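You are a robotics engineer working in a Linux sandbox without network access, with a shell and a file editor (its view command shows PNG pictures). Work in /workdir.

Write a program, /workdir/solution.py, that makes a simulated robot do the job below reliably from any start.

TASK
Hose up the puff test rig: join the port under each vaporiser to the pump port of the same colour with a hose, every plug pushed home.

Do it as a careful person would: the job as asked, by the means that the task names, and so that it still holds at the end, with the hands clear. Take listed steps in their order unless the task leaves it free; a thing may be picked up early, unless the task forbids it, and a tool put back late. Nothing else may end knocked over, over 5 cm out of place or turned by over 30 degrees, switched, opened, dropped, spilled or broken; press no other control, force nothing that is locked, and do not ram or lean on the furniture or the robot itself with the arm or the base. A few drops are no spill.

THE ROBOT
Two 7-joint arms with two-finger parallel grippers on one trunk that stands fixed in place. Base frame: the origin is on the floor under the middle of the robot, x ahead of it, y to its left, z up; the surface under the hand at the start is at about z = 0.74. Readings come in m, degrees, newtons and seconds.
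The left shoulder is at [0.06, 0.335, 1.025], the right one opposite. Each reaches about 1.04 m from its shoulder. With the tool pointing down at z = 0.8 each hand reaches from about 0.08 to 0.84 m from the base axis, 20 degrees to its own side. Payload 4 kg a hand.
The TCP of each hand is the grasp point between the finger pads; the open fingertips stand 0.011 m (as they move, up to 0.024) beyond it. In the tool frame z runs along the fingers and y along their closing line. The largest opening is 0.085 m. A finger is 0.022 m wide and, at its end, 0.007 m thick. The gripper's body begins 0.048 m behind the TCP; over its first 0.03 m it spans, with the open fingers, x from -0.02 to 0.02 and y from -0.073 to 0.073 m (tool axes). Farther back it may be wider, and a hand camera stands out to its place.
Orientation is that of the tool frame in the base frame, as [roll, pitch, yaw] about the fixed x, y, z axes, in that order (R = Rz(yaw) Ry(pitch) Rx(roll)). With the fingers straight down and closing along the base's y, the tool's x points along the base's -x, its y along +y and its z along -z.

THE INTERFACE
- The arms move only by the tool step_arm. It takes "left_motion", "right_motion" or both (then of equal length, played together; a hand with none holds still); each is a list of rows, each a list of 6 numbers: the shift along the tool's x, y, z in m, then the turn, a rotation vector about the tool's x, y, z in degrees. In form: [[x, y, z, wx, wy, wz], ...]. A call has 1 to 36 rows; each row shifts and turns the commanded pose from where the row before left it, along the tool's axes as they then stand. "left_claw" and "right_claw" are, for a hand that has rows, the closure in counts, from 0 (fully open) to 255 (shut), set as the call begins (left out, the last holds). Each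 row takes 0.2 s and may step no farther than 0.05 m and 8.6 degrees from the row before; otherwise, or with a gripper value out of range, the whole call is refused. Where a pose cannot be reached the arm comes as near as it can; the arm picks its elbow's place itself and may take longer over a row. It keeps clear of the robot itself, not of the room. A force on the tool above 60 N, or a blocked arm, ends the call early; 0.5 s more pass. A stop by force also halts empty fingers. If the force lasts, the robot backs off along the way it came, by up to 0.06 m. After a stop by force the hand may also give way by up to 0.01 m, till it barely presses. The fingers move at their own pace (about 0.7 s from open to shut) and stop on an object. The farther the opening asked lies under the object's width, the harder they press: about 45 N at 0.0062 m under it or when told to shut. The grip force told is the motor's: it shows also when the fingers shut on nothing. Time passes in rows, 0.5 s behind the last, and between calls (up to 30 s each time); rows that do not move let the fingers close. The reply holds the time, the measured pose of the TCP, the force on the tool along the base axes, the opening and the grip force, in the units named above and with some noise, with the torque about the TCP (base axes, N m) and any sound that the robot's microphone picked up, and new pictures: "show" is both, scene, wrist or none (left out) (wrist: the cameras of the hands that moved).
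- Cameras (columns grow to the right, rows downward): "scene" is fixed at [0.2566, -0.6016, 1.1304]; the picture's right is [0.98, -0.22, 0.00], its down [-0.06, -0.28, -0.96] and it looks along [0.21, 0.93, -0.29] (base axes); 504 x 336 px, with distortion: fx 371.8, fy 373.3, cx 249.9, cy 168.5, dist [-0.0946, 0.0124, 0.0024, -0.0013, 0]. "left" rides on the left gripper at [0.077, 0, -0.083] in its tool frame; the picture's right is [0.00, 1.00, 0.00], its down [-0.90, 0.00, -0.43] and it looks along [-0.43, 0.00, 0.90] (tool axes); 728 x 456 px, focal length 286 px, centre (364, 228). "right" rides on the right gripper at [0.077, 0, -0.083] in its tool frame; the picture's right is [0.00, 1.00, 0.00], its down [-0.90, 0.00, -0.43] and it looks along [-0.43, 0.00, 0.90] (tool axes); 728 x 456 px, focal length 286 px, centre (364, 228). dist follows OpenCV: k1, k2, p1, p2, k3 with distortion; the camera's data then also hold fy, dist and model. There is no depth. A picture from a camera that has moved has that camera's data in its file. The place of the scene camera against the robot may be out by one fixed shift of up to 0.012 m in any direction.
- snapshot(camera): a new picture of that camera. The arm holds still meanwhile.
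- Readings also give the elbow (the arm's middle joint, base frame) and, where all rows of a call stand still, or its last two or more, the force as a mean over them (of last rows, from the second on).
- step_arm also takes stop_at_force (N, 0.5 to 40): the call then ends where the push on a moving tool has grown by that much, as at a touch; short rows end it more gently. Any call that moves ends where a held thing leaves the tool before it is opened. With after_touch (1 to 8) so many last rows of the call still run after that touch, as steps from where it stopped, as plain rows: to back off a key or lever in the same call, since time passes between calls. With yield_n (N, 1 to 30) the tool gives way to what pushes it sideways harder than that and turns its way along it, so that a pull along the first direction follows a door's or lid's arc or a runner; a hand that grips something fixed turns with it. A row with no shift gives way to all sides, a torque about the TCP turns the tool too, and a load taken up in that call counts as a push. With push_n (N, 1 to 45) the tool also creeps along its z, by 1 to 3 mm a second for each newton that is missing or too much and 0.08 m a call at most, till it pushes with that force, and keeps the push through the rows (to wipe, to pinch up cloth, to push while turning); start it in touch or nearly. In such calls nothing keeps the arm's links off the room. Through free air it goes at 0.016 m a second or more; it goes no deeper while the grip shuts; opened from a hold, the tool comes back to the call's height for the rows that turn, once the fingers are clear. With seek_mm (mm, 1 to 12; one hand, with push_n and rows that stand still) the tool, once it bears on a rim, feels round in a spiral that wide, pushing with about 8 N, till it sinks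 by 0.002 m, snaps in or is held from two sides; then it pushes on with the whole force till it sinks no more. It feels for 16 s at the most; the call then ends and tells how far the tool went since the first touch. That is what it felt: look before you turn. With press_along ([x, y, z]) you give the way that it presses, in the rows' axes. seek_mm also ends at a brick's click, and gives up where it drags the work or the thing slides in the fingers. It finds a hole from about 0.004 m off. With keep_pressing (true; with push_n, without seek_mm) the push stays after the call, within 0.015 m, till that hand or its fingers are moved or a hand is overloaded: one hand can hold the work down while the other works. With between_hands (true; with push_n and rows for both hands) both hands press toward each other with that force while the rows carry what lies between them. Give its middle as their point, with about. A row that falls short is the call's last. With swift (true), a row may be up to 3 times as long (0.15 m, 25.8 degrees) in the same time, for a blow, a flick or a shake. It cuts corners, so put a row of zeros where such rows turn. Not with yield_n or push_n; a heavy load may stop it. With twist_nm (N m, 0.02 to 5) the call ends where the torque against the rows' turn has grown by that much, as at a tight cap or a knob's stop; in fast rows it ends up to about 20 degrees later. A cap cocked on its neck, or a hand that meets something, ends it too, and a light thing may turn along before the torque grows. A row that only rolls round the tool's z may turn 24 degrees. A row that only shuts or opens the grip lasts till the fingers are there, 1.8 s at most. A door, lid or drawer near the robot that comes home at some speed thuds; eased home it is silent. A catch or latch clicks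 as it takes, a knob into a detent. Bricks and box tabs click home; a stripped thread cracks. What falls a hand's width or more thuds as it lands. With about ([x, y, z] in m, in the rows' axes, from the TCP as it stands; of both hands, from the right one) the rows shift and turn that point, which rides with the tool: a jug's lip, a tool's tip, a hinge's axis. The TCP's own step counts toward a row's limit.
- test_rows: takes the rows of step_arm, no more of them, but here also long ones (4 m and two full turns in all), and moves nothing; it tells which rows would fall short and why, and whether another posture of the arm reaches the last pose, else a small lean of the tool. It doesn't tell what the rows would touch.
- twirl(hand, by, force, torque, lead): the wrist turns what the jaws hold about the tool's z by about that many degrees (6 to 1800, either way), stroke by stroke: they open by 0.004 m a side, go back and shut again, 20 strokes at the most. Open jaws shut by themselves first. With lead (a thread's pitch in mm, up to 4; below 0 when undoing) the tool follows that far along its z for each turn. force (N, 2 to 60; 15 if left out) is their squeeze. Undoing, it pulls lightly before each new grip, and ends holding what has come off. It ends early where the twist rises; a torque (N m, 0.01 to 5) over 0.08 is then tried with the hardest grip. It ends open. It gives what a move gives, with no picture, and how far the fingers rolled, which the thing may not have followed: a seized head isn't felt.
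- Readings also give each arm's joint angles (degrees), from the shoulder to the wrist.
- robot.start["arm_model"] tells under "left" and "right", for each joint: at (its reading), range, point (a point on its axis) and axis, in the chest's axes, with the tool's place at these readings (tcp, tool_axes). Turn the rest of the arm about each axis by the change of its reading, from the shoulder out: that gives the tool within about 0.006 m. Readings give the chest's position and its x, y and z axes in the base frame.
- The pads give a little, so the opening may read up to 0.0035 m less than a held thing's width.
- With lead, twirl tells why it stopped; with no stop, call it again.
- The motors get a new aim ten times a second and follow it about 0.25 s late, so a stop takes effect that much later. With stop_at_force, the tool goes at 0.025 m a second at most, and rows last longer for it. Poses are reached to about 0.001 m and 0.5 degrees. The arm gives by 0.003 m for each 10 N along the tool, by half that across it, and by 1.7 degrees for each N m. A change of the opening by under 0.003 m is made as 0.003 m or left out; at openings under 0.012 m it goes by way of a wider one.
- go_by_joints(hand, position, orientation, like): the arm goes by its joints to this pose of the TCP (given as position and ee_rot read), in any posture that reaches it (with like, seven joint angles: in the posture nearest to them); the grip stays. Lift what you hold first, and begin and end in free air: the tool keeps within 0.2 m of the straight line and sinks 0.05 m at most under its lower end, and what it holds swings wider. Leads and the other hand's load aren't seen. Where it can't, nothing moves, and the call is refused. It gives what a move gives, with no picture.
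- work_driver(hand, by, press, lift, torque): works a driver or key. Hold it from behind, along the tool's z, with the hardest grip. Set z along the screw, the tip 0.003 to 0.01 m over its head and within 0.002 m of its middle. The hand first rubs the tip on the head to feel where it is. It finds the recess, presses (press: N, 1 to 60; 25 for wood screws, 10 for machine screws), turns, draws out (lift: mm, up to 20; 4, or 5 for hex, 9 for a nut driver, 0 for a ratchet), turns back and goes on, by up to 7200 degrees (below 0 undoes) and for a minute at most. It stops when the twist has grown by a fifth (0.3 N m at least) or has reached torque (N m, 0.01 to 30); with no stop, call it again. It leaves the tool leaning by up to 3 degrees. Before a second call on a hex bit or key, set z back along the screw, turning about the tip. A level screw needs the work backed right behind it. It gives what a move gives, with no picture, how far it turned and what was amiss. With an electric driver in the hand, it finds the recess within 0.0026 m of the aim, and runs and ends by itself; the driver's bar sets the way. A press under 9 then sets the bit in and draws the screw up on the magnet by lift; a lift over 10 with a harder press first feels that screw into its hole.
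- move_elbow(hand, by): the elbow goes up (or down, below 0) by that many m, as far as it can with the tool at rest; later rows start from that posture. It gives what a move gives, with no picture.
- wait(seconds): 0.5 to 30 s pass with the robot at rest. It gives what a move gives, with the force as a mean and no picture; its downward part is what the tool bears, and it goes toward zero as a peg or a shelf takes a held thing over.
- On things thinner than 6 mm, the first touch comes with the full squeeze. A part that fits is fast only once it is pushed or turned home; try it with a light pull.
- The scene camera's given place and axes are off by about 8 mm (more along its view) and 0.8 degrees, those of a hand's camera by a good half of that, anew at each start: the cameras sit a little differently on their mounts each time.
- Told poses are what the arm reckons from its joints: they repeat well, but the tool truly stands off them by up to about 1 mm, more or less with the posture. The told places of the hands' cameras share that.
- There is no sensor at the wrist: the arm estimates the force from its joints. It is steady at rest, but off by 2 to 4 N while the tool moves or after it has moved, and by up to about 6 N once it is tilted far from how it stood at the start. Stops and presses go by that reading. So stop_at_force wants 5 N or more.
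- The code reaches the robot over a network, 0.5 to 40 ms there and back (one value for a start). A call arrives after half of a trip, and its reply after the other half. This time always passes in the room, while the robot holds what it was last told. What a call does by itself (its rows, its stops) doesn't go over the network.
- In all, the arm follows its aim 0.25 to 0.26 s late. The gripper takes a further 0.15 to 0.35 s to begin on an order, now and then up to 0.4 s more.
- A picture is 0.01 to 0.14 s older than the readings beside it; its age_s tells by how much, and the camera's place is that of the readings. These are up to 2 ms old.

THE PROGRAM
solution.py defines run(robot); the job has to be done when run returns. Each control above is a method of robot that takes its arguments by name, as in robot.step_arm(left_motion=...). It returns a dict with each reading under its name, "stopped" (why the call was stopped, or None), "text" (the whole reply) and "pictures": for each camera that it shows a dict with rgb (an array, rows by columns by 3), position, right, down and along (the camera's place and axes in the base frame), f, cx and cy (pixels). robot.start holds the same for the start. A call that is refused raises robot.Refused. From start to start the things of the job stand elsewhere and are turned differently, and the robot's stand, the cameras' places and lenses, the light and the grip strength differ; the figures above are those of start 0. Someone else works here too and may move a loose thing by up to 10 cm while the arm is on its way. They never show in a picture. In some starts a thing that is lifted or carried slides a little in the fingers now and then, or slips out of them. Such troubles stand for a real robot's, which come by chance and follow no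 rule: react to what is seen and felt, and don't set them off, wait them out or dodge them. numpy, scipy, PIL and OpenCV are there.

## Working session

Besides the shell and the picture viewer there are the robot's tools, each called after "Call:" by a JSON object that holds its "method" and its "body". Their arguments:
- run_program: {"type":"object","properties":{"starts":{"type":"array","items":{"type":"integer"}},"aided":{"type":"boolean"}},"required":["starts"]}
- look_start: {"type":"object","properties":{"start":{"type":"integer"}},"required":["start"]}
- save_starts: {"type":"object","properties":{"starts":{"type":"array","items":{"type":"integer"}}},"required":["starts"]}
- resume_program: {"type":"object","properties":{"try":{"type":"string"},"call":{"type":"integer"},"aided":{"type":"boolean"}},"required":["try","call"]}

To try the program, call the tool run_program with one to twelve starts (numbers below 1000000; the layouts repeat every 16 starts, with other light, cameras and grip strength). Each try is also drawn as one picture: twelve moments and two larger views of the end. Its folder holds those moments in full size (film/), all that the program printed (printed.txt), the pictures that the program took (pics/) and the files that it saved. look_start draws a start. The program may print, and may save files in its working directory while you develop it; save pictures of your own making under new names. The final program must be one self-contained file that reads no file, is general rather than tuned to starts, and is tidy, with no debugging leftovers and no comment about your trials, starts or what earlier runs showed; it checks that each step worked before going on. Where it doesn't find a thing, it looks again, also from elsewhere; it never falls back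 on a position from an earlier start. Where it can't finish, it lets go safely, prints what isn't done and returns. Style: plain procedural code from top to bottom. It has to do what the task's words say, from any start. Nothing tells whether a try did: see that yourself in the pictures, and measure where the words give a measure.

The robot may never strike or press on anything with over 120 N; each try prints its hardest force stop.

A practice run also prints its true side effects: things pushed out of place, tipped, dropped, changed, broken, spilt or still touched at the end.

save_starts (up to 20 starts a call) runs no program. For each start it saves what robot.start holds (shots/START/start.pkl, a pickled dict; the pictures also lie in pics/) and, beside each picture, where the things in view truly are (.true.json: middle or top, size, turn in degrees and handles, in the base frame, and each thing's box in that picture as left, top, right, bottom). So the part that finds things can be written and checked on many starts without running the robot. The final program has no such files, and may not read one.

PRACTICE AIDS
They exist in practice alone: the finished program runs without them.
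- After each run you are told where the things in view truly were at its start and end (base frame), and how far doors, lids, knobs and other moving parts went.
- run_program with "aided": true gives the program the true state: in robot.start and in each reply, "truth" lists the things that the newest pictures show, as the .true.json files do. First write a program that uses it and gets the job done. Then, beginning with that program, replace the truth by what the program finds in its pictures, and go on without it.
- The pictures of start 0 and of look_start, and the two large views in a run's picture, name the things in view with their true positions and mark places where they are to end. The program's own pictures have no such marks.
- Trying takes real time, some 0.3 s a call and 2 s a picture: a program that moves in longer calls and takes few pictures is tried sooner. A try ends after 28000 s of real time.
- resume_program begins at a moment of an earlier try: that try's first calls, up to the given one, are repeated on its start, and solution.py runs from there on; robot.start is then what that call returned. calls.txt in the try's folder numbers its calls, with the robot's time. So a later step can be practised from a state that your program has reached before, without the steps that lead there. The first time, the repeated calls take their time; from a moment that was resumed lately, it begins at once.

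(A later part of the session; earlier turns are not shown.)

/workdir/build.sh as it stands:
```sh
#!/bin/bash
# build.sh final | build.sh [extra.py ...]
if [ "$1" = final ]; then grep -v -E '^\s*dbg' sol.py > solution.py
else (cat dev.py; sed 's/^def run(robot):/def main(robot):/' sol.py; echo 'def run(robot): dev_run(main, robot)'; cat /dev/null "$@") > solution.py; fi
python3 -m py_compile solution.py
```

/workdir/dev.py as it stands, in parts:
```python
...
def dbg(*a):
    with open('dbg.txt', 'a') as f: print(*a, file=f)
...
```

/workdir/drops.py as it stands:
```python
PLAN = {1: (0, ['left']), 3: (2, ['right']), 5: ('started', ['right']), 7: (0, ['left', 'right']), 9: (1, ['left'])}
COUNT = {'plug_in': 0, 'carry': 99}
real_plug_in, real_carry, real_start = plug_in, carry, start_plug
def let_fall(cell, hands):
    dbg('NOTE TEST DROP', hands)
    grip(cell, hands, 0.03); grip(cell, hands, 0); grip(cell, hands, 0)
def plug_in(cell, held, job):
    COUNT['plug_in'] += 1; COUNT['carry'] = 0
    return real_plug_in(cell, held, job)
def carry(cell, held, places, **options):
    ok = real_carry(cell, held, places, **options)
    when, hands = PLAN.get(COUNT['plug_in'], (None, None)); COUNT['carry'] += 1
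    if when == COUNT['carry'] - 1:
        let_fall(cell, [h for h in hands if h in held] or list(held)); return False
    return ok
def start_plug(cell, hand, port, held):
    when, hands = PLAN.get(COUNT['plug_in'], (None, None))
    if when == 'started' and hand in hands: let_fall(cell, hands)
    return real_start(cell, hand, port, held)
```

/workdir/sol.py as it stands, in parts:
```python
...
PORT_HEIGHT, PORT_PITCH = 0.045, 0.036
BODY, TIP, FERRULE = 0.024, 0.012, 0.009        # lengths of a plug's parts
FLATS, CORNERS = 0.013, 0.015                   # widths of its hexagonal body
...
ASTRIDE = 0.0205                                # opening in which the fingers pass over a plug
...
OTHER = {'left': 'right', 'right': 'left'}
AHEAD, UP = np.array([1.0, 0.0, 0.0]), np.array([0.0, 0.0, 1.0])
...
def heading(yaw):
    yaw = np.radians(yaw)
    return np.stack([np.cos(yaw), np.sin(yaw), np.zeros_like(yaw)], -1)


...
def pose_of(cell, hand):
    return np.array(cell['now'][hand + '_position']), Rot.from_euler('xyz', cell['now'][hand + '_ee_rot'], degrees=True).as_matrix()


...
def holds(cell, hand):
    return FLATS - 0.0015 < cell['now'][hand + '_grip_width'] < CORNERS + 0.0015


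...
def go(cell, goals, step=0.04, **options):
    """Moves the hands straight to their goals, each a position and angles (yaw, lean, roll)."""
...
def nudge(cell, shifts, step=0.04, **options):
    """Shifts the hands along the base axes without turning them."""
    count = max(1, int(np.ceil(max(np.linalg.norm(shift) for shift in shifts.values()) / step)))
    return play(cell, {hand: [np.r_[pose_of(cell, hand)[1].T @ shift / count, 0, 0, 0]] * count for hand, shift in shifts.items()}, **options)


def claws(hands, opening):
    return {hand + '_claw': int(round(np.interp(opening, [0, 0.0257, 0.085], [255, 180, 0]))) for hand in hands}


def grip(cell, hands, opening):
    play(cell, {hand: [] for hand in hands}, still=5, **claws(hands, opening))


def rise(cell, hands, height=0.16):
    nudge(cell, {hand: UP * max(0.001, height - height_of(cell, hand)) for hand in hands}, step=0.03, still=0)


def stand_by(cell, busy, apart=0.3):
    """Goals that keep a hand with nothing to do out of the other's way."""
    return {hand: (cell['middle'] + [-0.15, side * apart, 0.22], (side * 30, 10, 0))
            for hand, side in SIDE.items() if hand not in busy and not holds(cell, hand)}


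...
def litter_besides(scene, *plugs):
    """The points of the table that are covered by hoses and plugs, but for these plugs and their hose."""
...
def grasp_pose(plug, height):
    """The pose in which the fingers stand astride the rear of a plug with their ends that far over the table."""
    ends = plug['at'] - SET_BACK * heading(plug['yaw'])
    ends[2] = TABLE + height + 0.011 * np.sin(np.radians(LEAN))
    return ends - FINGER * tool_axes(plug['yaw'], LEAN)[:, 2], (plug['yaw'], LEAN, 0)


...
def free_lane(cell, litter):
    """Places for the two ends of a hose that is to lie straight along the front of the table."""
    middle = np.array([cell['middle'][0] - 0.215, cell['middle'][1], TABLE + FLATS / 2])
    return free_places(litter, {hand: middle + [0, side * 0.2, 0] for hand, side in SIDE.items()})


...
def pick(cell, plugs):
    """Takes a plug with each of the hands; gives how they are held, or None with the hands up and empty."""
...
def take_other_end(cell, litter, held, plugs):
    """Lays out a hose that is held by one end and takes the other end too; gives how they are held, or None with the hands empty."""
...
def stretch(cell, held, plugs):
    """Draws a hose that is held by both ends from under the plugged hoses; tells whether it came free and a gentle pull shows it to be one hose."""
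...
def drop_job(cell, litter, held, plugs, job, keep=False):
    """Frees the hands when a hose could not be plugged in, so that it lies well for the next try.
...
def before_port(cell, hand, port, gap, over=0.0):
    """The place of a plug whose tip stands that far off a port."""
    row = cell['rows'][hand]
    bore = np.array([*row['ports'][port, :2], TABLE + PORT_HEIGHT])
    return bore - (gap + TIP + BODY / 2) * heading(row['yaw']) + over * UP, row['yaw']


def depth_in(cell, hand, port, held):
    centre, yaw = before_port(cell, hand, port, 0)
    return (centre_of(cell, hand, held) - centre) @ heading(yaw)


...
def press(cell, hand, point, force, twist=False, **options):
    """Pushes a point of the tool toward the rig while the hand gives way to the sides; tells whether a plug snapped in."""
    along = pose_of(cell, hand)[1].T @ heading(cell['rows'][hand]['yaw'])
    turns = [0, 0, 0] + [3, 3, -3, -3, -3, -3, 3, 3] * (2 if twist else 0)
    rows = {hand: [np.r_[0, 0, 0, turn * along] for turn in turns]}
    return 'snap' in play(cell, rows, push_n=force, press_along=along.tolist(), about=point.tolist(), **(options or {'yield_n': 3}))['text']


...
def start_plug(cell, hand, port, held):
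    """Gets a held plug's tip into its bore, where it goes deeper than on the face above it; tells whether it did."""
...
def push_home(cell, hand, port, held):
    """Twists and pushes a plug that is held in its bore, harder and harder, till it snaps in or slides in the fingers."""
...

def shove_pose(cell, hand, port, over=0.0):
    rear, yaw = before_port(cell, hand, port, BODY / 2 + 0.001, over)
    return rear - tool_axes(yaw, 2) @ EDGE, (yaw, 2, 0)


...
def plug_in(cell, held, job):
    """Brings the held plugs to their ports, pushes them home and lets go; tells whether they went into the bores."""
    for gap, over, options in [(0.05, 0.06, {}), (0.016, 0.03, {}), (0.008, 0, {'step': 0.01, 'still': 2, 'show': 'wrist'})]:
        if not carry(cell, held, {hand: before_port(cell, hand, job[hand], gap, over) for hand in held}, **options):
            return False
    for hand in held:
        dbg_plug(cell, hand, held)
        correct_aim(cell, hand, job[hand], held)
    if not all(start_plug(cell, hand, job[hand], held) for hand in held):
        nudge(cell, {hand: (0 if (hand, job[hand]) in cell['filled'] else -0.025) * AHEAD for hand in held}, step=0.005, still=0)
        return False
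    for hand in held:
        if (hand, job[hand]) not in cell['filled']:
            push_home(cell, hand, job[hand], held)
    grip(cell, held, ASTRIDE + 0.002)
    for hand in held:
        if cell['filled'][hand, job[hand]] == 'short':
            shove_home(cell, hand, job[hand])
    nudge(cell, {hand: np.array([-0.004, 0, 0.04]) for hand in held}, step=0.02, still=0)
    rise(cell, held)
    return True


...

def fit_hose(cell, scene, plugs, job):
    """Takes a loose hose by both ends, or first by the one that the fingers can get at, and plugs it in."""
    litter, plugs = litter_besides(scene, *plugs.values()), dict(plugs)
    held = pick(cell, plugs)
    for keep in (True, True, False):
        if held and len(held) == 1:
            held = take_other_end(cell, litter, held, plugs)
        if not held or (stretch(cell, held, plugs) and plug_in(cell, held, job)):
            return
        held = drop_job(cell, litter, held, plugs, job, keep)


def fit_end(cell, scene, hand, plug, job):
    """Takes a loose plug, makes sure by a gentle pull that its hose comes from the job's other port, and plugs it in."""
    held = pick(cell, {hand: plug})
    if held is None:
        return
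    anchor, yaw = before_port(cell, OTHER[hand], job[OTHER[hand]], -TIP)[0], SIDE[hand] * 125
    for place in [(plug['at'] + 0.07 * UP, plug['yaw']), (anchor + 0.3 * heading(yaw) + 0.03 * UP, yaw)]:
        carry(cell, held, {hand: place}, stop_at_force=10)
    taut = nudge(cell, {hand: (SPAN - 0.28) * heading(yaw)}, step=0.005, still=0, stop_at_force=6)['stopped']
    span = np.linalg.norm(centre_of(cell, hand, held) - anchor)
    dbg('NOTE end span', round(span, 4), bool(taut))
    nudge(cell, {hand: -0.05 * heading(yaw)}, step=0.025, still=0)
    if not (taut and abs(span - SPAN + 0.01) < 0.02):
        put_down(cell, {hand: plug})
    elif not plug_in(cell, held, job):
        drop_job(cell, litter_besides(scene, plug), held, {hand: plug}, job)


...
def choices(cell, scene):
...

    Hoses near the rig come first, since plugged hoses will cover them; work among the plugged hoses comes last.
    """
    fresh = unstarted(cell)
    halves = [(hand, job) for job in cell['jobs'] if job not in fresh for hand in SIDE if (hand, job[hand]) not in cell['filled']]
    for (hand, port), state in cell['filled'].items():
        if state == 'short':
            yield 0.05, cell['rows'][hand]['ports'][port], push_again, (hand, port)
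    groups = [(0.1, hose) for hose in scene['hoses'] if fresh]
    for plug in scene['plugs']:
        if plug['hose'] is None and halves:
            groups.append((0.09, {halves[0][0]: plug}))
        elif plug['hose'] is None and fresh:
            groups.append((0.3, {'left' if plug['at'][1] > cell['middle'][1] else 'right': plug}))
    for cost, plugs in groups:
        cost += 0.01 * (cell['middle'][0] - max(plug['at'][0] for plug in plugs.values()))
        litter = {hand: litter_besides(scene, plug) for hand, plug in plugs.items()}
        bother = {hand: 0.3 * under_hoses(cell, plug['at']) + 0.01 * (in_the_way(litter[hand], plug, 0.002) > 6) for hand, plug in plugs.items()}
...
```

```bash
cd /workdir && ls; d=$(ls -d */025_start43* 025_start43* 2>/dev/null | head -1); echo $d; awk '$1>=205 && $1<=250 {p=1} $1>250 && $1 ~ /^[0-9]+$/ {p=0} p' $d/dbg.txt | cut -c1-220 | grep -n "" | sed -n 1,140p
```

```text
__pycache__
arm.py
base.py
brief.py
build.sh
cell_lit.py
data.py
dev.py
drops.py
exp1.py
exp2.py
exp3.py
exp4.py
exp5.py
exp6.py
job.py
mkcell.py
ml.py
ml2.py
mont.py
old
pics
plan.py
pushes.py
resume.py
rig.py
runs
see.py
shots
show.sh
sol.py
solution.py
start0
survey_run.py
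t1.py
t10.py
t11.py
t12.py
t13.py
t2.py
t3.py
t4.py
t5.py
t6.py
t7.py
t8.py
t9.py
v
runs/025_start43
1:205 rise l 0.612 0.1933 0.9255 | 179.7 24.6 -179.8 F -0.7 1.5 0.0 w 0.0216 t 485.8 
2:205 rise r 0.6105 -0.0891 0.9252 | 179.9 22.2 179.7 F 0.7 0.6 -0.6 w 0.0216 t 485.8 
3:206 look_over l 0.5343 0.1997 0.9709 | -179.9 -7.8 -179.8 F 1.24 -0.85 0.86 w 0.0216 t 487.9 
4:206 look_over r 0.5344 -0.0598 0.9699 | 179.9 -8.0 -179.7 F 0.06 -3.61 -0.98 w 0.0216 t 487.9 
5:plugs 441,304,88(0.85) 484,279,84(0.82) 397,300,112(0.71) 470,-153,-90(0.78) 436,-129,-90(0.72) 418,-125,-95(0.72) pairs [(2, 5, 6), (1, 3, 5), (0, 4, 3)]
6:option fit_hose 0.102 [484. 279.]
7:207 pick l 0.4826 0.2666 0.9254 | 179.9 19.9 -96.1 F 0.1 1.2 0.2 w 0.0216 t 493.2 
8:207 pick r 0.4688 -0.1399 0.9259 | -179.8 20.0 89.6 F 0.5 -0.7 -2.7 w 0.0216 t 493.2 
9:208 pick l 0.4816 0.2673 0.8254 | 179.7 20.0 -96.7 F 0.94 0.7 1.09 w 0.0216 t 494.9 
10:208 pick r 0.4704 -0.1401 0.8258 | 179.8 20.1 89.7 F -1.36 -1.73 -2.59 w 0.0216 t 494.9 
11:refit left along 0.8 across -0.1 turn 0.6 score 0.78
12:refit right along 0.9 across -0.4 turn -1.7 score 0.66
13:209 pick l 0.4832 0.2664 0.7859 | -179.8 20.0 -96.0 F -0.03 0.46 1.23 w 0.0216 t 497.6 
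14:209 pick r 0.4698 -0.1393 0.7857 | 179.9 20.2 88.6 F -2.26 -3.03 -0.84 w 0.0216 t 497.6 
15:210 pick l 0.4825 0.2663 0.7665 | -179.9 20.0 -96.0 F -0.2 0.1 1.3 w 0.0189 t 499.6 row 7 (left hand): the force on the too
16:211 pick r 0.4699 -0.139 0.7661 | 179.9 20.2 88.6 F 0.5 -3.5 -1.8 w 0.0177 t 501.6 row 7 (right hand): the force on the to
17:212 pick l 0.483 0.2665 0.7666 | -179.8 20.0 -95.9 F 0.2 0.1 1.7 w 0.0189 t 502.8 
18:212 pick r 0.4701 -0.1392 0.766 | 179.9 20.2 88.6 F 0.8 -3.5 -1.8 w 0.0207 t 502.8 
19:213 pick l 0.4829 0.2665 0.7667 | -179.8 20.1 -95.9 F -0.14 0.52 1.42 w 0.0148 t 504.9 
20:213 pick r 0.4701 -0.1391 0.7661 | 179.9 20.2 88.6 F 0.84 -3.21 -1.23 w 0.0148 t 504.9 
21:214 carry l 0.4824 0.2645 0.7923 | 179.9 20.0 -96.5 F -0.9 -0.1 0.3 w 0.0148 t 506.2 
22:214 carry r 0.47 -0.1377 0.7916 | 179.9 19.7 89.1 F 0.6 -0.8 -2.4 w 0.0148 t 506.2 
23:215 carry l 0.4277 0.2607 0.7983 | -179.7 20.1 -89.7 F 1.07 0.22 0.62 w 0.0148 t 509.3 
24:215 carry r 0.4275 -0.1339 0.7986 | -179.8 20.2 90.1 F -1.72 -1.16 -1.53 w 0.0148 t 509.3 
25:216 stretch l 0.4288 0.2705 0.7988 | -179.5 19.5 -89.8 F -0.2 -3.2 0.4 w 0.0148 t 511.0 row 6 (left hand): the force on the too
26:216 stretch r 0.4278 -0.1427 0.7988 | -179.9 19.6 90.8 F -1.0 0.6 -2.1 w 0.0148 t 511.0 row 6 (left hand): the force on the too
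27:span 0.4383
28:217 carry l 0.4285 0.2452 0.8582 | 179.6 20.5 -90.1 F 0.1 1.5 -0.5 w 0.0148 t 512.2 
29:217 carry r 0.4279 -0.1181 0.8584 | 180.0 20.5 89.7 F -1.4 -1.1 -4.1 w 0.0148 t 512.2 
30:218 carry l 0.5517 0.2287 0.8645 | -179.7 20.0 -179.3 F -1.3 0.8 1.5 w 0.0148 t 515.5 
31:218 carry r 0.5517 0.0192 0.8638 | 179.7 19.8 179.7 F 0.5 0.0 -1.9 w 0.0148 t 515.5 
32:219 carry l 0.5856 0.229 0.8356 | 179.8 20.0 180.0 F -1.4 2.7 0.9 w 0.0148 t 516.4 
33:219 carry r 0.585 0.0196 0.8355 | -179.8 19.9 -179.6 F 0.2 -0.1 0.3 w 0.0148 t 516.4 
34:220 carry l 0.5926 0.2293 0.8054 | 179.8 20.0 -179.9 F -0.83 0.57 1.0 w 0.0148 t 518.1 
35:220 carry r 0.5923 0.02 0.8047 | 179.8 20.3 -179.8 F 0.91 0.03 -0.85 w 0.0148 t 518.1 
36:INHAND left [-0.4 -0.4 -0.2] 90 0.0148
37:AIM left 0.8
38:INHAND right [-0.   0.9 -0.1] 90 0.0148
39:AIM right -0.1
40:221 carry l 0.5965 0.2285 0.814 | -179.7 20.1 -179.8 F -1.31 1.53 0.31 w 0.0148 t 519.3 
41:222 carry l 0.6029 0.2282 0.814 | 179.7 20.0 -179.4 F -1.7 1.1 0.6 w 0.0148 t 520.9 row 5 (left hand): the force on the too
42:223 press l 0.6031 0.2281 0.8139 | 179.8 19.1 -179.6 F -11.95 1.62 2.26 w 0.0148 t 522.4 
43:FACE left 0 depth 1.4 first 1.5 False
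44:224 press l 0.6027 0.2288 0.8155 | 179.8 20.6 -179.6 F -4.63 0.88 -0.54 w 0.0148 t 523.9 
45:225 start_plug l 0.599 0.2291 0.8159 | 179.8 20.6 -179.6 F -0.4 1.8 0.9 w 0.0148 t 524.7 
46:226 carry l 0.5961 0.2279 0.8043 | -179.7 20.1 -179.4 F -0.9 1.37 1.83 w 0.0148 t 525.8 
47:227 carry l 0.6087 0.228 0.8059 | 179.8 19.8 -179.6 F -1.9 2.1 1.0 w 0.0148 t 527.7 row 6 (left hand): the force on the too
48:228 press l 0.6098 0.2282 0.8062 | 179.5 19.3 180.0 F -11.59 2.34 3.38 w 0.0148 t 529.2 
49:START left 0 depth 8.1 first 7.2 False
50:229 press l 0.6096 0.2283 0.8059 | 179.8 20.0 -179.9 F -3.97 0.51 -1.72 w 0.0148 t 530.7 
51:NOTE TEST DROP ['right']
52:230 let_fall r 0.5925 0.02 0.8044 | 179.8 20.3 -179.8 F 1.33 -0.39 -1.7 w 0.0292 t 532.6 
53:231 let_fall r 0.5926 0.02 0.8043 | 179.8 20.3 -179.8 F 1.33 -0.38 -1.67 w 0.0 t 534.7 
54:232 let_fall r 0.5926 0.0201 0.8043 | 179.8 20.3 -179.8 F 1.34 -0.38 -1.68 w 0.0 t 536.2 
55:233 carry r 0.5954 0.0202 0.8138 | 179.8 19.9 -179.8 F -0.88 -1.66 -1.38 w 0.0 t 537.3 
56:234 carry r 0.6133 0.0196 0.8131 | -179.7 19.8 -179.6 F -0.1 0.0 0.3 w 0.0 t 539.0 
57:235 plug_in l 0.6065 0.2284 0.8078 | -179.8 22.7 -179.6 F 41.0 -1.4 -19.1 w 0.0148 t 541.3 
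58:235 plug_in r 0.5879 0.0203 0.8133 | -179.7 19.8 -179.6 F 0.4 -1.1 -0.5 w 0.0 t 541.3 
59:236 drop_job l 0.6064 0.2285 0.8079 | -179.8 22.7 -179.6 F 40.78 -1.28 -18.86 w 0.0148 t 542.8 
60:236 drop_job r 0.5879 0.0201 0.8133 | -179.7 19.8 -179.6 F 0.43 -1.18 -0.45 w 0.0 t 542.8 
61:NOTE drop job idle ['right']
62:237 drop_job r 0.5877 0.0201 0.8135 | -179.7 20.2 -179.6 F -0.31 -0.47 -1.67 w 0.0219 t 544.7 
63:238 rise r 0.5879 0.0197 0.9266 | -179.7 20.2 -179.6 F 0.5 0.4 -1.6 w 0.0219 t 546.2 
64:239 drop_job r 0.4863 -0.2296 1.0038 | 179.7 9.8 149.5 F -0.3 -0.9 -1.3 w 0.0219 t 548.1 
65:240 lay_out r 0.4891 -0.3779 1.0055 | -179.5 9.9 150.4 F -0.8 0.0 0.4 w 0.0219 t 550.2 
66:241 lay_out l 0.6051 0.2293 0.8118 | -179.9 22.6 -179.7 F -1.2 2.0 3.7 w 0.0 t 551.3 row 1 (left hand): the force on the too
67:NOTE lay out broke off
68:242 rise l 0.6042 0.2289 0.8542 | -179.9 22.4 -179.7 F -0.9 0.6 0.9 w 0.0 t 552.2 
69:243 put_down l 0.4829 0.2662 0.8555 | -179.8 20.1 -96.0 F 0.3 0.4 0.8 w 0.0 t 555.4 
70:PUT DOWN ['left']
71:244 put_down l 0.4821 0.2665 0.7951 | 180.0 20.2 -96.5 F 0.4 -0.1 2.1 w 0.0 t 556.5 
72:245 put_down l 0.4826 0.2677 0.7679 | -179.9 19.7 -96.5 F 0.2 -0.3 1.3 w 0.0 t 558.2 
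73:246 put_down l 0.4826 0.2677 0.7679 | -179.9 19.7 -96.5 F 0.17 -0.3 1.25 w 0.0201 t 560.1 
74:247 rise l 0.4829 0.2675 0.9256 | -179.9 19.7 -96.5 F 0.0 -0.2 0.2 w 0.0201 t 562.5 
75:248 look_over l 0.5343 0.2005 0.9696 | -179.9 -8.3 -179.6 F 0.94 -0.04 1.51 w 0.0201 t 567.0 
76:248 look_over r 0.5351 -0.0604 0.97 | -179.9 -8.0 180.0 F -0.94 -2.4 -0.55 w 0.0189 t 567.0 
77:plugs 441,304,88(0.85) 398,299,112(0.69) 607,5,-20(0.73) 419,-125,-93(0.70) 436,-129,-91(0.70) pairs [(1, 3, 6), (0, 4, 4)]
78:249 look_over l 0.498 0.2554 0.9598 | 179.8 0.2 179.8 F 1.4 -0.81 0.74 w 0.0201 t 570.0 
79:249 look_over r 0.4974 -0.004 0.9605 | 180.0 0.0 179.9 F -0.56 -0.24 -1.39 w 0.0189 t 570.0 
80:plugs 441,304,89(0.89) 398,301,115(0.81) 607,4,-19(0.77) 418,-125,-94(0.70) 435,-130,-90(0.70) pairs [(1, 3, 4), (0, 4, 3)]
81:250 look_over l 0.4981 0.1455 0.9605 | -179.8 0.0 179.9 F 0.13 -0.99 1.41 w 0.0201 t 573.6 
82:250 look_over r 0.4987 -0.1145 0.9593 | 179.9 0.0 179.9 F -0.14 -0.31 -1.94 w 0.0189 t 573.6 
83:plugs 441,305,90(0.81) 394,306,120(0.53) 606,4,168(0.54) 418,-124,-95(0.70) 435,-129,-91(0.70) pairs [(1, 3, 3), (0, 4, 3)]
```

```bash
cd /workdir && python3 - <<'EOF'
s = open('sol.py').read()
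old = """    if not all(start_plug(cell, hand, job[hand], held) for hand in held):
        nudge(cell, {hand: (0 if (hand, job[hand]) in cell['filled'] else -0.025) * AHEAD for hand in held}, step=0.005, still=0)
        return False
"""
new = """    if not all(start_plug(cell, hand, job[hand], held) for hand in held):
        for hand in held:
            if (hand, job[hand]) not in cell['filled']:
                draw_back(cell, hand, job[hand], held)
        return False
"""
assert old in s
s = s.replace(old, new)
old = """def shove_pose(cell, hand, port, over=0.0):"""
new = """def draw_back(cell, hand, port, held):
    \"\"\"Draws a hand back from a port; a held plug that already sticks in the bore is pushed home instead.\"\"\"
    stuck = nudge(cell, {hand: -0.025 * AHEAD}, step=0.003, still=0, stop_at_force=10)['stopped']
    dbg('NOTE draw back', hand, bool(stuck), 'depth %.1f' % (1000 * depth_in(cell, hand, port, held)))
    if stuck and holds(cell, hand) and depth_in(cell, hand, port, held) > 0:
        push_home(cell, hand, port, held)


def shove_pose(cell, hand, port, over=0.0):"""
s = s.replace(old, new)
open('sol.py', 'w').write(s)
EOF
./build.sh drops.py
```

```text
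(no output)
```

Call:
{"method": "run_program", "body": {"starts": [43,40], "aided": true}}

```text
start 43: the program ran to its end; ended at 1230 s after 516 calls; force stops 0; side effects: none; picture: runs/026_start43/film.png
truly, at the start (base frame, m): silicone hose middle [0.398, 0.093, 0.743]; hose plug middle [0.398, 0.31, 0.746], turned -73.0 degrees; hose plug middle [0.399, -0.125, 0.746], turned 114.0 degrees; silicone hose middle [0.438, 0.087, 0.743]; hose plug middle [0.441, 0.305, 0.746], turned -74.0 degrees; hose plug middle [0.434, -0.13, 0.746], turned 113.0 degrees; silicone hose middle [0.471, 0.064, 0.743]; hose plug middle [0.472, 0.281, 0.746], turned -74.0 degrees; hose plug middle [0.469, -0.154, 0.746], turned 113.0 degrees; silicone hose middle [0.559, 0.119, 0.743]; hose plug middle [0.532, 0.331, 0.746], turned 116.0 degrees; hose plug middle [0.578, -0.092, 0.746], turned -12.0 degrees; silicone hose middle [0.577, 0.053, 0.745]; hose plug middle [0.59, 0.27, 0.746], turned -104.0 degrees; hose plug middle [0.54, -0.161, 0.746], turned 141.0 degrees
truly, at the end (base frame, m): silicone hose middle [0.537, 0.054, 0.766]; hose plug middle [0.627, 0.192, 0.785], turned 95.0 degrees; hose plug middle [0.628, -0.087, 0.785], turned -155.0 degrees; silicone hose middle [0.537, 0.121, 0.772]; hose plug middle [0.628, 0.264, 0.785], turned 90.0 degrees; hose plug middle [0.628, -0.016, 0.785], turned -90.0 degrees; silicone hose middle [0.492, 0.147, 0.756]; hose plug middle [0.628, 0.228, 0.785], turned 165.0 degrees; hose plug middle [0.537, -0.013, 0.755], turned -7.0 degrees; silicone hose middle [0.523, 0.042, 0.759]; hose plug middle [0.628, 0.12, 0.785], turned -93.0 degrees; hose plug middle [0.628, -0.052, 0.785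], turned -156.0 degrees; silicone hose middle [0.538, 0.019, 0.771]; hose plug middle [0.628, 0.156, 0.785], turned -89.0 degrees; hose plug middle [0.628, -0.123, 0.785], turned 89.0 degrees; red tape gun middle [0.558, 0.489, 0.769], turned 10.0 degrees
truly, parts that move: brown shipping box right wall turns from 90 (shut) to 0 (open) degrees: 2 at the start, 2 to 2 on the way, 2 at the end; brown shipping box right bottom flap turns from 90 (shut) to 0 (open) degrees: -0 at the start, -0 to -0 on the way, -0 at the end
Not done: no plug has snapped home in port 5 of the right row.

start 40: the program ran to its end; ended at 801 s after 344 calls; force stops 0; side effects: none; picture: runs/026_start40/film.png
truly, at the start (base frame, m): silicone hose middle [0.444, 0.092, 0.743]; hose plug middle [0.432, 0.309, 0.746], turned -70.0 degrees; hose plug middle [0.457, -0.125, 0.746], turned 117.0 degrees; silicone hose middle [0.491, 0.081, 0.743]; hose plug middle [0.487, 0.298, 0.746], turned -72.0 degrees; hose plug middle [0.496, -0.137, 0.746], turned 115.0 degrees; silicone hose middle [0.53, 0.102, 0.743]; hose plug middle [0.53, 0.319, 0.746], turned -60.0 degrees; hose plug middle [0.53, -0.115, 0.746], turned 127.0 degrees; silicone hose middle [0.57, 0.133, 0.743]; hose plug middle [0.565, 0.351, 0.746], turned -72.0 degrees; hose plug middle [0.575, -0.084, 0.746], turned 115.0 degrees; silicone hose middle [0.603, 0.152, 0.743]; hose plug middle [0.598, 0.369, 0.746], turned -72.0 degrees; hose plug middle [0.608, -0.066, 0.746], turned 115.0 degrees
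truly, at the end (base frame, m): silicone hose middle [0.589, 0.178, 0.77]; hose plug middle [0.678, 0.314, 0.785], turned 107.0 degrees; hose plug middle [0.678, 0.034, 0.785], turned 112.0 degrees; silicone hose middle [0.588, 0.067, 0.769]; hose plug middle [0.678, 0.206, 0.785], turned 91.0 degrees; hose plug middle [0.678, -0.074, 0.785], turned 96.0 degrees; silicone hose middle [0.566, 0.184, 0.755]; hose plug middle [0.678, 0.278, 0.785], turned 97.0 degrees; hose plug middle [0.656, 0.049, 0.747], turned -106.0 degrees; silicone hose middle [0.589, 0.102, 0.765]; hose plug middle [0.678, 0.242, 0.785], turned 90.0 degrees; hose plug middle [0.678, -0.038, 0.785], turned 179.0 degrees; silicone hose middle [0.573, 0.092, 0.759]; hose plug middle [0.678, 0.17, 0.785], turned 154.0 degrees; hose plug middle [0.678, -0.002, 0.785], turned -90.0 degrees; red tape gun middle [0.608, 0.539, 0.769], turned 10.0 degrees
Not done: no plug has snapped home in port 5 of the right row.
```

```bash
cd /workdir && python3 brief.py 026 x | cut -c1-1500; grep -n "draw back" runs/026_start4*/dbg.txt
```

```text
026_start40 
   @10 FIT {TEST DROP ['left']} {['heard: thud']      ['heard: thud']} {drop job idle ['left']} <@37 6 plugs 0 pairs max 0> {other end [([42.0, -52.0], 92, np.float64(0.89)), ([-11.0, 21.0], 77, np.float64(0.82)), ([-12.0, -42.0], 92, np.float64(0.88))]} l20:12.0!(18) shover20:10.8 shover24:12.7! 
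   @84 FIT {TEST DROP ['right']} {drop job idle ['right']} <@113 4 plugs 0 pairs max 0> {other end [([12.0, -32.0], -87, np.float64(0.75))]} [left [-2.   0.2  0.2] 90 0.0148] [right [-3.3  0.9  1.4] 84 0.0148] r24:15.2!(22) shovel20:9.2 shovel24:10.3 shovel28:12.9! 
   @162 FIT {TEST DROP ['right']} {draw back left True depth 5.4} {draw back right False depth -12.7} {drop job idle ['left', 'right']} <@200 5 plugs 2 pairs max 4> 
   @200 push_again 0.05 [688. 278.] shovel20:12.6! <@210 5 plugs 2 pairs max 4> 
   @210 FIT shovel20:8.5 shovel24:12.7! shover20:10.7 shover24:12.7! <@266 3 plugs 1 pairs max 4> 
   @266 FIT {TEST DROP ['left', 'right']} {['heard: thud, thud']      ['heard: thud, thud']} {drop job idle ['left', 'right']} <@286 3 plugs 1 pairs max 6> 
   @286 FIT1 0.231 [637. 360.] <@300 2 plugs 0 pairs max 0> {other end [([20.0, -23.0], -93, np.float64(0.81))]} [right [-1.9  0.5 -0.3] 91 0.0148] l24:13.4!(20) r20:13.4!(19) <@340 1 plugs 0 pairs max 0> <@341 1 plugs 0 pairs max 0> <@343 1 plugs 0 pairs max 0> <@344 1 plugs 0 pairs max 0>
026_start43 
   @10 push_aside 0.101 [588. 270.] {push aside left [-29.  -1.   0.] tilt 8 height 2.2 over 0.7} 
   @17 FIT {TEST DROP ['left']} {['heard: thud']      ['heard: thud']} {drop job idle ['left']} <@44 10 plugs 0 pairs max 0> {other end [([23.0, 31.0], 90, np.float64(0.77)), ([-68.0, 4.0], 89, np.float64(0.82)), ([-45.0, 24.0], 88, np.float64(0.81)), ([-36.0, -19.0], 90, np.float64(0.84))]} {strangers} {drop job idle []} {PUT DOWN ['right', 'left']} 
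   @61 FIT l24:14.2!(21) r24:13.9!(28) 
   @103 FIT {TEST DROP ['right']} {drop job idle ['right']} <@132 6 plugs 0 pairs max 0> {other end [([-2.0, 58.0], -107, np.float64(0.82)), ([-57.0, -29.0], -93, np.float64(0.69)), ([-45.0, 5.0], -91, np.float64(0.72))]} {PUT DOWN ['left']} 
   @137 FIT r20:12.2!(21) shovel20:9.1 shovel24:9.8 shovel28:11.8! <@186 6 plugs 2 pairs max 8> <@187 6 plugs 2 pairs max 8> <@188 6 plugs 2 pairs max 12> 
   @189 push_aside 0.131 [468. 316.] {push aside left [-21.   3.   0.] tilt 0 height 5.5 over 0.1} <@196 6 plugs 2 pairs max 9> <@197 5 plugs 2 pairs max 11> 
   @198 push_aside 0.131 [ 461. -184.] {push aside right [-21.   1.   0.] tilt 0 height 10.4 over 4.9} <@205 6 plugs 2 pairs max 10> 
   @206 push_aside 0.131 [445. 317.] {push aside left [-25.  -1.   0.] tilt 0 height 5.0 over -0.5} <@213 6 plugs 2 pairs max 9> 
   @214 push_aside 0.131 [419. 314.] {push aside left [-21.  -3.   0.] tilt 0 height 5.1 over -0.4} <@221 5 plugs 2 pairs max 11> 
   @222 push_aside 0.131 [398. 309.] {push aside left [-24.  -6.   0.] tilt 0 height 5.2 over -0.3} <@229 6 plugs 2 pairs max 10> <@230 5 plugs 2 pairs max 10> <@231 6 plugs 2 pairs max 13> <@232 6 plugs 2 pairs max 11> 
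   @232 push_aside 0.131 [374. 302.] {push aside left [34. 15.  0.] tilt 0 height 6.3 over 0.8} <@239 6 plugs 2 pairs max 9> <@240 5 plugs 2 pairs max 9> <@241 6 plugs 2 pairs max 13> <@242 6 plugs 2 pairs max 12> 
   @242 push_aside 0.191 [ 462. -185.] {push aside right [-33.   2.   0.] tilt 0 height 4.8 over -0.7} 
   @249 push_aside 0.131 [ 427. -180.] {push aside right [-28.   7.   0.] tilt 0 height 4.8 over -0.7} 
   @256 push_aside 0.131 [ 401. -174.] {push aside right [-20.   5.   0.] tilt 0 height 5.3 over -0.2} 
   @263 push_aside 0.132 [423. 277.] {push aside left [17.  4.  0.] tilt 0 height 5.0 over -0.5} 
   @270 push_aside 0.132 [435. 280.] {push aside left [13.  2.  0.] tilt 0 height 5.2 over -0.2} 
   @277 FIT {287 stretch l  hand): the held thing left } {287 stretch r  hand): the held thing left } span 0.4568 {drop job idle ['left']} <@300 3 plugs 0 pairs max 0> {other end [([-59.0, -26.0], 105, np.float64(0.84))]} {PUT DOWN ['right']} 
   @305 push_aside 0.139 [ 383. -166.] {push aside right [13.  1.  0.] tilt 0 height 1.7 over 0.2} 
   @312 push_aside 0.191 [429. 317.] {push aside left [-25.   1.   0.] tilt 0 height 5.4 over -0.1} 
   @319 FIT {TEST DROP ['right']} {draw back left True depth 8.1} l20:14.0!(18) {draw back right False depth -12.9} {drop job idle ['left', 'right']} <@356 5 plugs 2 pairs max 8> 
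   @356 FIT aimr1.9 r20:13.9!(20) shovel20:12.7! <@403 3 plugs 1 pairs max 7> 
   @403 FIT {TEST DROP ['left', 'right']} {drop job idle ['left', 'right']} <@423 3 plugs 1 pairs max 15> 
   @423 FIT1 0.231 [579. 297.] <@437 1 plugs 0 pairs max 0> {other end [([61.0, 8.0], -105, np.float64(0.71))]} [left [-0.3 -0.5 -0.5] 96 0.0133] r24:14.6!(21) shovel20:11.8 shovel24:13.5! <@485 1 plugs 0 pairs max 0> 
   @485 push_aside 0.421 [536. -11.] {push aside right [9. 9. 0.] tilt 0 height 8.3 over 2.8} <@492 1 plugs 0 pairs max 0> 
   @492 push_aside 0.481 [538. -11.] {push aside right [9. 9. 0.] tilt 0 height 7.8 over 2.3} <@499 1 plugs 0 pairs max 0> 
   @499 push_aside 0.541 [539. -10.] {push aside right [9. 9. 0.] tilt 0 height 6.8 over 1.3} <@506 1 plugs 0 pairs max 0> 
   @506 push_aside 0.601 [538. -12.] {push aside right [9. 9. 0.] tilt 0 height 7.9 over 2.4} <@513 1 plugs 0 pairs max 0> <@514 1 plugs 0 pairs max 0> <@515 1 plugs 0 pairs max 0> <@516 1 plugs 0 pairs max 0>
runs/026_start40/dbg.txt:331:NOTE draw back left True depth 5.4
runs/026_start40/dbg.txt:338:NOTE draw back right False depth -12.7
runs/026_start43/dbg.txt:637:NOTE draw back left True depth 8.1
runs/026_start43/dbg.txt:643:NOTE draw back right False depth -12.9
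```

View /workdir/runs/026_start43/film.png

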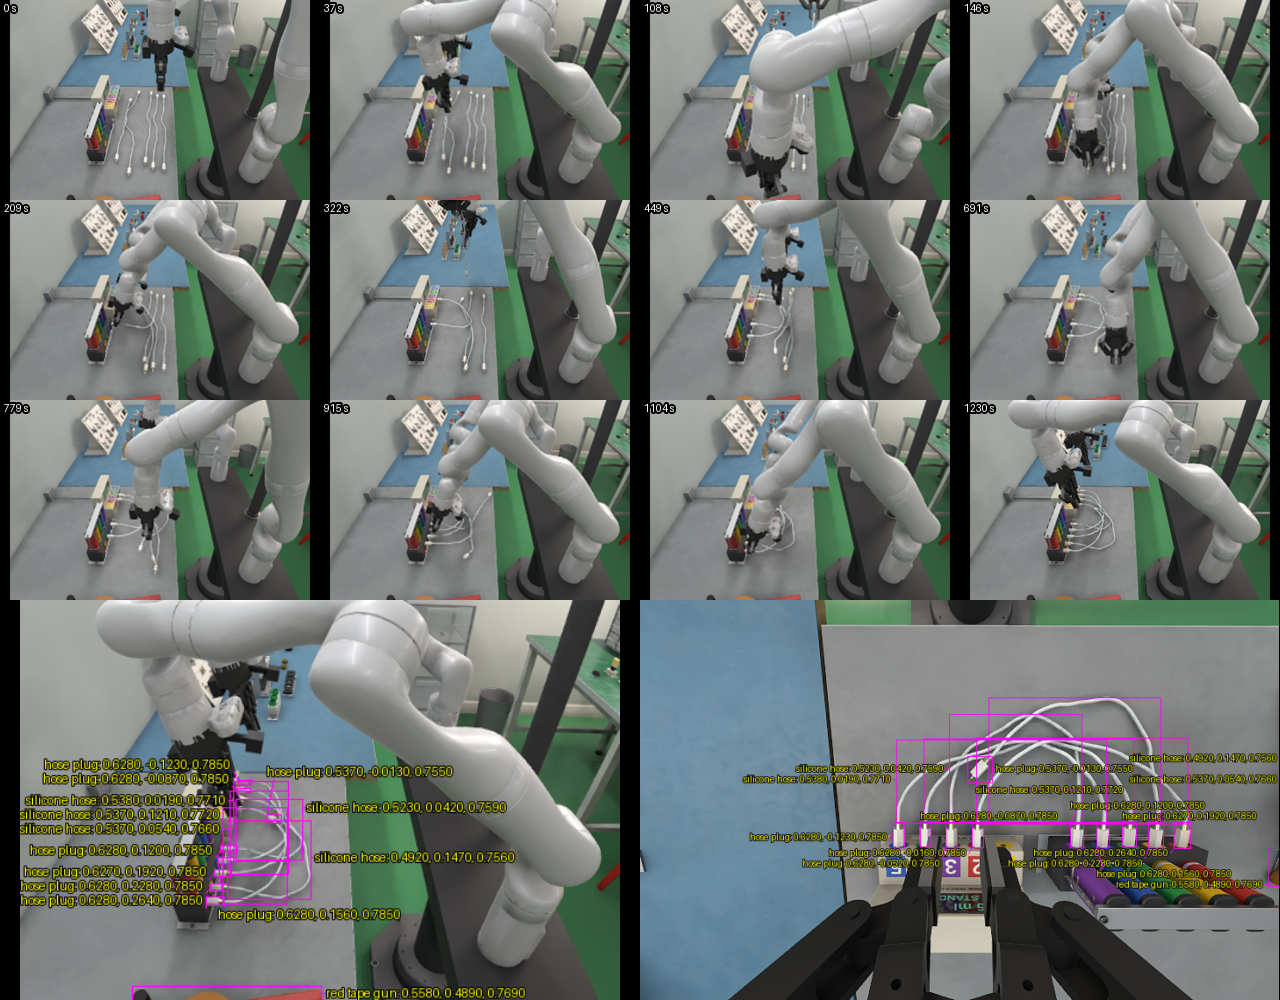

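```bash
cd /workdir && cp sol.py old/sol_026.py && python3 - <<'EOF'
s = open('sol.py').read()
def rep(old, new):
    global s
    assert s.count(old) == 1, (s.count(old), old)
    s = s.replace(old, new)
rep('''    """Pushes a point of the tool toward the rig while the hand gives way to the sides; tells whether a plug snapped in."""
    along = pose_of(cell, hand)[1].T @ heading(cell['rows'][hand]['yaw'])
''', '''    """Pushes a point of the tool toward the rig, or pulls it, while the hand gives way to the sides; tells whether a plug snapped in."""
    along = np.sign(force) * pose_of(cell, hand)[1].T @ heading(cell['rows'][hand]['yaw'])
''')
rep("push_n=force, press_along", "push_n=abs(force), press_along")
a = s.index('def draw_back'); b = s.index('def shove_pose')
s = s[:a] + '''def pull_out(cell, hand, port, held):
    """Twists and pulls a held plug, harder and harder, till it is clear of its port; tells whether it came away in the fingers."""
    for force in (12, 22, 32, 42):
        press(cell, hand, held[hand] - [0, 0, 0.003], -force, twist=True)
        dbg('NOTE pull', hand, force, 'depth %.1f' % (1000 * depth_in(cell, hand, port, held)), holds(cell, hand))
        if not holds(cell, hand):
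            break
        if depth_in(cell, hand, port, held) < -0.01:
            cell['filled'].pop((hand, port), None)
            return True
    cell['filled'].setdefault((hand, port), 'short')
    return False


''' + s[b:]
rep('''            if (hand, job[hand]) not in cell['filled']:
                draw_back(cell, hand, job[hand], held)
''', '''            if holds(cell, hand) and (hand, job[hand]) not in cell['filled']:
                pull_out(cell, hand, job[hand], held)
''')
a = s.index('def fit_hose'); b = s.index('def fit_end')
s = s[:a] + '''def fit_held(cell, litter, held, plugs, job):
    """Plugs in a hose that is held by one end or by both; an end that drops is taken up again."""
    for keep in (True, True, False):
        if held and len(held) == 1:
            held = take_other_end(cell, litter, held, plugs)
        if not held or (stretch(cell, held, plugs) and plug_in(cell, held, job)):
            return
        held = drop_job(cell, litter, held, plugs, job, keep)


def fit_hose(cell, scene, plugs, job):
    fit_held(cell, litter_besides(scene, *plugs.values()), pick(cell, plugs), dict(plugs), job)


def fit_anew(cell, scene, hand, job):
    """Pulls out the one plugged end of a hose whose other end the fingers cannot get at, draws the hose clear and fits it again."""
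    centre, yaw = before_port(cell, hand, job[hand], -TIP)
    poses = [grasp_pose({'at': centre, 'yaw': yaw}, PORT_HEIGHT - FLATS / 2 + over) for over in (0.12, 0.03, 0)]
    go(cell, {hand: poses[0], **stand_by(cell, [hand])}, still=0, **claws([hand], ASTRIDE + 0.002))
    go(cell, {hand: poses[1]}, step=0.025)
    if not go(cell, {hand: poses[2]}, step=0.005, stop_at_force=12)['stopped']:
        grip(cell, [hand], 0)
    position, axes = pose_of(cell, hand)
    held = {hand: axes.T @ (centre - position) * [1, 0, 1]}
    if holds(cell, hand) and pull_out(cell, hand, job[hand], held):
        fit_held(cell, scene['litter'], held, {hand: free_lane(cell, scene['litter'])[hand]}, job)
    else:
        grip(cell, [hand], ASTRIDE + 0.002)
        rise(cell, [hand])


''' + s[b:]
rep('''    groups = [(0.1, hose) for hose in scene['hoses'] if fresh]
''', '''    for hand, job in halves:
        yield 0.098, cell['rows'][OTHER[hand]]['ports'][job[OTHER[hand]]], fit_anew, (scene, OTHER[hand], job)
    groups = [(0.1, hose) for hose in scene['hoses'] if fresh]
''')
open('sol.py', 'w').write(s)
EOF
cat mkcell.py; cat resume.py | cut -c1-300 | tail -20; sed -n 625,640p runs/026_start43/dbg.txt | cut -c1-200; sed -n 320,332p runs/026_start40/dbg.txt | cut -c1-200
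```

```text
# mkcell.py RUN:IDX[:nhome] ... -> resume.py ; the cell is chosen by the robot's time
import sys,pickle,base64,os
out={}
for a in sys.argv[1:]:
    run,idx,*n=a.split(':'); idx=int(idx); log=pickle.load(open(f'runs/{run}/log.pkl','rb'))
    if os.path.exists(f'runs/{run}/cells.pkl'):
        C=pickle.load(open(f'runs/{run}/cells.pkl','rb')); c=C[min(k for k in C if k>=idx)]; call=idx
    else:
        c=[r for t,r in log if t=='cell'][0]; c['nhome']=int(n[0]); call=idx-1
    out[round(log[idx-1][1]['time_s'],1)]=c; print(run,'call',call,'t',log[idx-1][1]['time_s'])
open('resume.py','w').write('''
import base64
RESUME = pickle.loads(base64.b64decode(%r))
def main(robot):
    cell = {'robot': robot, 'now': robot.start, 'filled': {}, 'awkward': [], 'strangers': [], 'tried': [], **RESUME[min(RESUME, key=lambda t: abs(t - robot.start['time_s']))]}
    cell['jobs'] = colour_jobs(cell)
    for job in cell['jobs'][:cell.pop('nhome', 0)]:
        for port in job.items(): cell['filled'][port] = 'home'
    hose_up(cell)
    print(sum(v == 'home' for v in cell['filled'].values()), 'home')
'''%base64.b64encode(pickle.dumps(out)))

import base64
RESUME = pickle.loads(base64.b64decode(b'gASV1ycAAAAAAAB9lChHQHWwAAAAAAB9lCiMBW1vdW50lH2UKIwEbGVmdJSMFm51bXB5Ll9jb3JlLm11bHRpYXJyYXmUjAxfcmVjb25zdHJ1Y3SUk5SMBW51bXB5lIwHbmRhcnJheZSTlEsAhZRDAWKUh5RSlChLAUsGhZRoCIwFZHR5cGWUk5SMAmY4lImIh5RSlChLA4wBPJROTk5K/////0r/////SwB0lGKJQzAvU1Bxo/1zP0DrNXJEOYi/7jb
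def main(robot):
    cell = {'robot': robot, 'now': robot.start, 'filled': {}, 'awkward': [], 'strangers': [], 'tried': [], **RESUME[min(RESUME, key=lambda t: abs(t - robot.start['time_s']))]}
    cell['jobs'] = colour_jobs(cell)
    for job in cell['jobs'][:cell.pop('nhome', 0)]:
        for port in job.items(): cell['filled'][port] = 'home'
    hose_up(cell)
    print(sum(v == 'home' for v in cell['filled'].values()), 'home')
339 carry l 0.5957 0.2279 0.8063 | -180.0 20.3 180.0 F -0.1 1.16 2.18 w 0.0148 t 827.8 
340 carry l 0.6084 0.2282 0.8057 | 180.0 20.3 -179.5 F 1.4 0.5 -0.8 w 0.0148 t 829.6 row 6 (left hand): the force on the too
341 press l 0.6096 0.2281 0.8061 | 179.8 19.3 -179.6 F -11.28 1.29 2.58 w 0.0148 t 831.1 
START left 0 depth 8.3 first 7.4 False
342 press l 0.6094 0.2282 0.8059 | -180.0 20.0 -179.6 F -3.96 0.8 -3.24 w 0.0148 t 832.6 
NOTE TEST DROP ['right']
343 let_fall r 0.5936 0.0195 0.8049 | 180.0 20.2 180.0 F 0.76 -0.63 0.1 w 0.0292 t 834.5 
344 let_fall r 0.5936 0.0195 0.8049 | 180.0 20.2 180.0 F 0.77 -0.65 0.11 w 0.0 t 836.4 
345 let_fall r 0.5936 0.0195 0.8049 | 180.0 20.2 180.0 F 0.8 -0.68 0.11 w 0.0 t 837.9 
346 carry r 0.5959 0.0201 0.8139 | 180.0 20.2 180.0 F 2.62 -0.23 -2.24 w 0.0 t 839.0 
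347 carry r 0.6134 0.0205 0.8143 | 180.0 19.7 -180.0 F 0.1 1.2 -0.7 w 0.0 t 841.5 
348 draw_back l 0.6089 0.228 0.8074 | -179.9 20.7 -179.5 F -1.0 1.4 -1.4 w 0.0148 t 842.6 row 3 (left hand): the force on the too
NOTE draw back left True depth 8.1
349 press l 0.6158 0.2282 0.8066 | 179.7 18.0 -178.9 F -20.21 0.13 1.22 w 0.0148 t 847.4 
     ['heard: snap']
PUSH left 20 depth 14.0 True lean 18
183 carry l 0.6552 0.2772 0.8049 | -179.6 19.8 -179.6 F 1.1 -3.0 0.0 w 0.0148 t 436.4 row 6 (left hand): the force on the too
184 press l 0.6597 0.2769 0.805 | 180.0 19.3 -179.4 F -10.13 -2.84 2.42 w 0.0148 t 437.9 
START left 0 depth 8.4 first 4.1 False
185 press l 0.6595 0.2769 0.8047 | -179.9 19.8 -179.3 F -3.84 -2.45 -1.05 w 0.0148 t 439.4 
NOTE TEST DROP ['right']
186 let_fall r 0.6452 0.0706 0.8058 | 180.0 20.0 -179.9 F -0.68 -0.91 0.34 w 0.0293 t 441.3 
187 let_fall r 0.6451 0.0706 0.8058 | 180.0 20.0 -179.9 F -0.68 -0.89 0.38 w 0.0 t 443.5 
188 let_fall r 0.6451 0.0706 0.8058 | 180.0 20.0 -179.9 F -0.67 -0.9 0.36 w 0.0 t 445.0 
189 carry r 0.6486 0.0695 0.8147 | 180.0 20.0 -179.9 F 0.9 0.61 1.23 w 0.0 t 446.1 
190 carry r 0.6646 0.07 0.8138 | -179.9 19.9 179.6 F 0.3 0.3 0.7 w 0.0 t 447.8 
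191 draw_back l 0.6563 0.2769 0.8061 | -179.9 20.4 -179.5 F -3.3 -1.7 1.3 w 0.0148 t 449.1 row 4 (left hand): the force on the too
NOTE draw back left True depth 5.4
192 press l 0.6619 0.2771 0.8047 | 179.9 20.4 -179.7 F -21.0 -0.17 0.37 w 0.0148 t 453.9 
```

```bash
cd /workdir && python3 mkcell.py 026_start43:356 026_start43:485 026_start40:200 && ./build.sh resume.py
```

```text
026_start43 call 356 t 862.4
026_start43 call 485 t 1158.3
026_start40 call 200 t 472.5
```

Call:
{"method": "resume_program", "body": {"try": "026_start43", "call": 485, "aided": true}}

```text
start 43: the program ran to its end; ended at 1604 s after 174 calls; force stops 1, the hardest at 71 N; side effects: none; picture: runs/027_start43/film.png
truly, at the start (base frame, m): silicone hose middle [0.398, 0.093, 0.743]; hose plug middle [0.398, 0.31, 0.746], turned -73.0 degrees; hose plug middle [0.399, -0.125, 0.746], turned 114.0 degrees; silicone hose middle [0.438, 0.087, 0.743]; hose plug middle [0.441, 0.305, 0.746], turned -74.0 degrees; hose plug middle [0.434, -0.13, 0.746], turned 113.0 degrees; silicone hose middle [0.471, 0.064, 0.743]; hose plug middle [0.472, 0.281, 0.746], turned -74.0 degrees; hose plug middle [0.469, -0.154, 0.746], turned 113.0 degrees; silicone hose middle [0.559, 0.119, 0.743]; hose plug middle [0.532, 0.331, 0.746], turned 116.0 degrees; hose plug middle [0.578, -0.092, 0.746], turned -12.0 degrees; silicone hose middle [0.577, 0.053, 0.745]; hose plug middle [0.59, 0.27, 0.746], turned -104.0 degrees; hose plug middle [0.54, -0.161, 0.746], turned 141.0 degrees
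truly, at the end (base frame, m): silicone hose middle [0.537, 0.054, 0.768]; hose plug middle [0.627, 0.192, 0.785], turned 95.0 degrees; hose plug middle [0.628, -0.087, 0.785], turned -154.0 degrees; silicone hose middle [0.528, 0.124, 0.763]; hose plug middle [0.628, 0.228, 0.785], turned 90.0 degrees; hose plug middle [0.628, 0.02, 0.785], turned -90.0 degrees; silicone hose middle [0.537, 0.125, 0.772]; hose plug middle [0.628, 0.264, 0.784], turned 86.0 degrees; hose plug middle [0.628, -0.016, 0.785], turned -88.0 degrees; silicone hose middle [0.523, 0.045, 0.76]; hose plug middle [0.628, 0.12, 0.785], turned -93.0 degrees; hose plug middle [0.628, -0.052, 0.785], turned -158.0 degrees; silicone hose middle [0.537, 0.02, 0.771]; hose plug middle [0.628, 0.156, 0.785], turned -90.0 degrees; hose plug middle [0.628, -0.123, 0.785], turned 89.0 degrees; red tape gun middle [0.558, 0.489, 0.769], turned 10.0 degrees
truly, parts that move: brown shipping box right wall turns from 90 (shut) to 0 (open) degrees: 2 at the start, 2 to 2 on the way, 2 at the end; brown shipping box right bottom flap turns from 90 (shut) to 0 (open) degrees: -0 at the start, -0 to -0 on the way, -0 at the end; brown shipping box right top flap turns from 90 (shut) to 0 (open) degrees: -0 at the start, -0 to -0 on the way, -0 at the end; brown shipping box back wall turns from 90 (shut) to 0 (open) degrees: 178 at the start, 178 to 178 on the way, 178 at the end; brown shipping box back bottom flap turns from 90 (shut) to 0 (open) degrees: 0 at the start, 0 to 0 on the way, 0 at the end; brown shipping box back top flap turns from 90 (shut) to 0 (open) degrees: 0 at the start, 0 to 0 on the way, 0 at the end
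10 home
```

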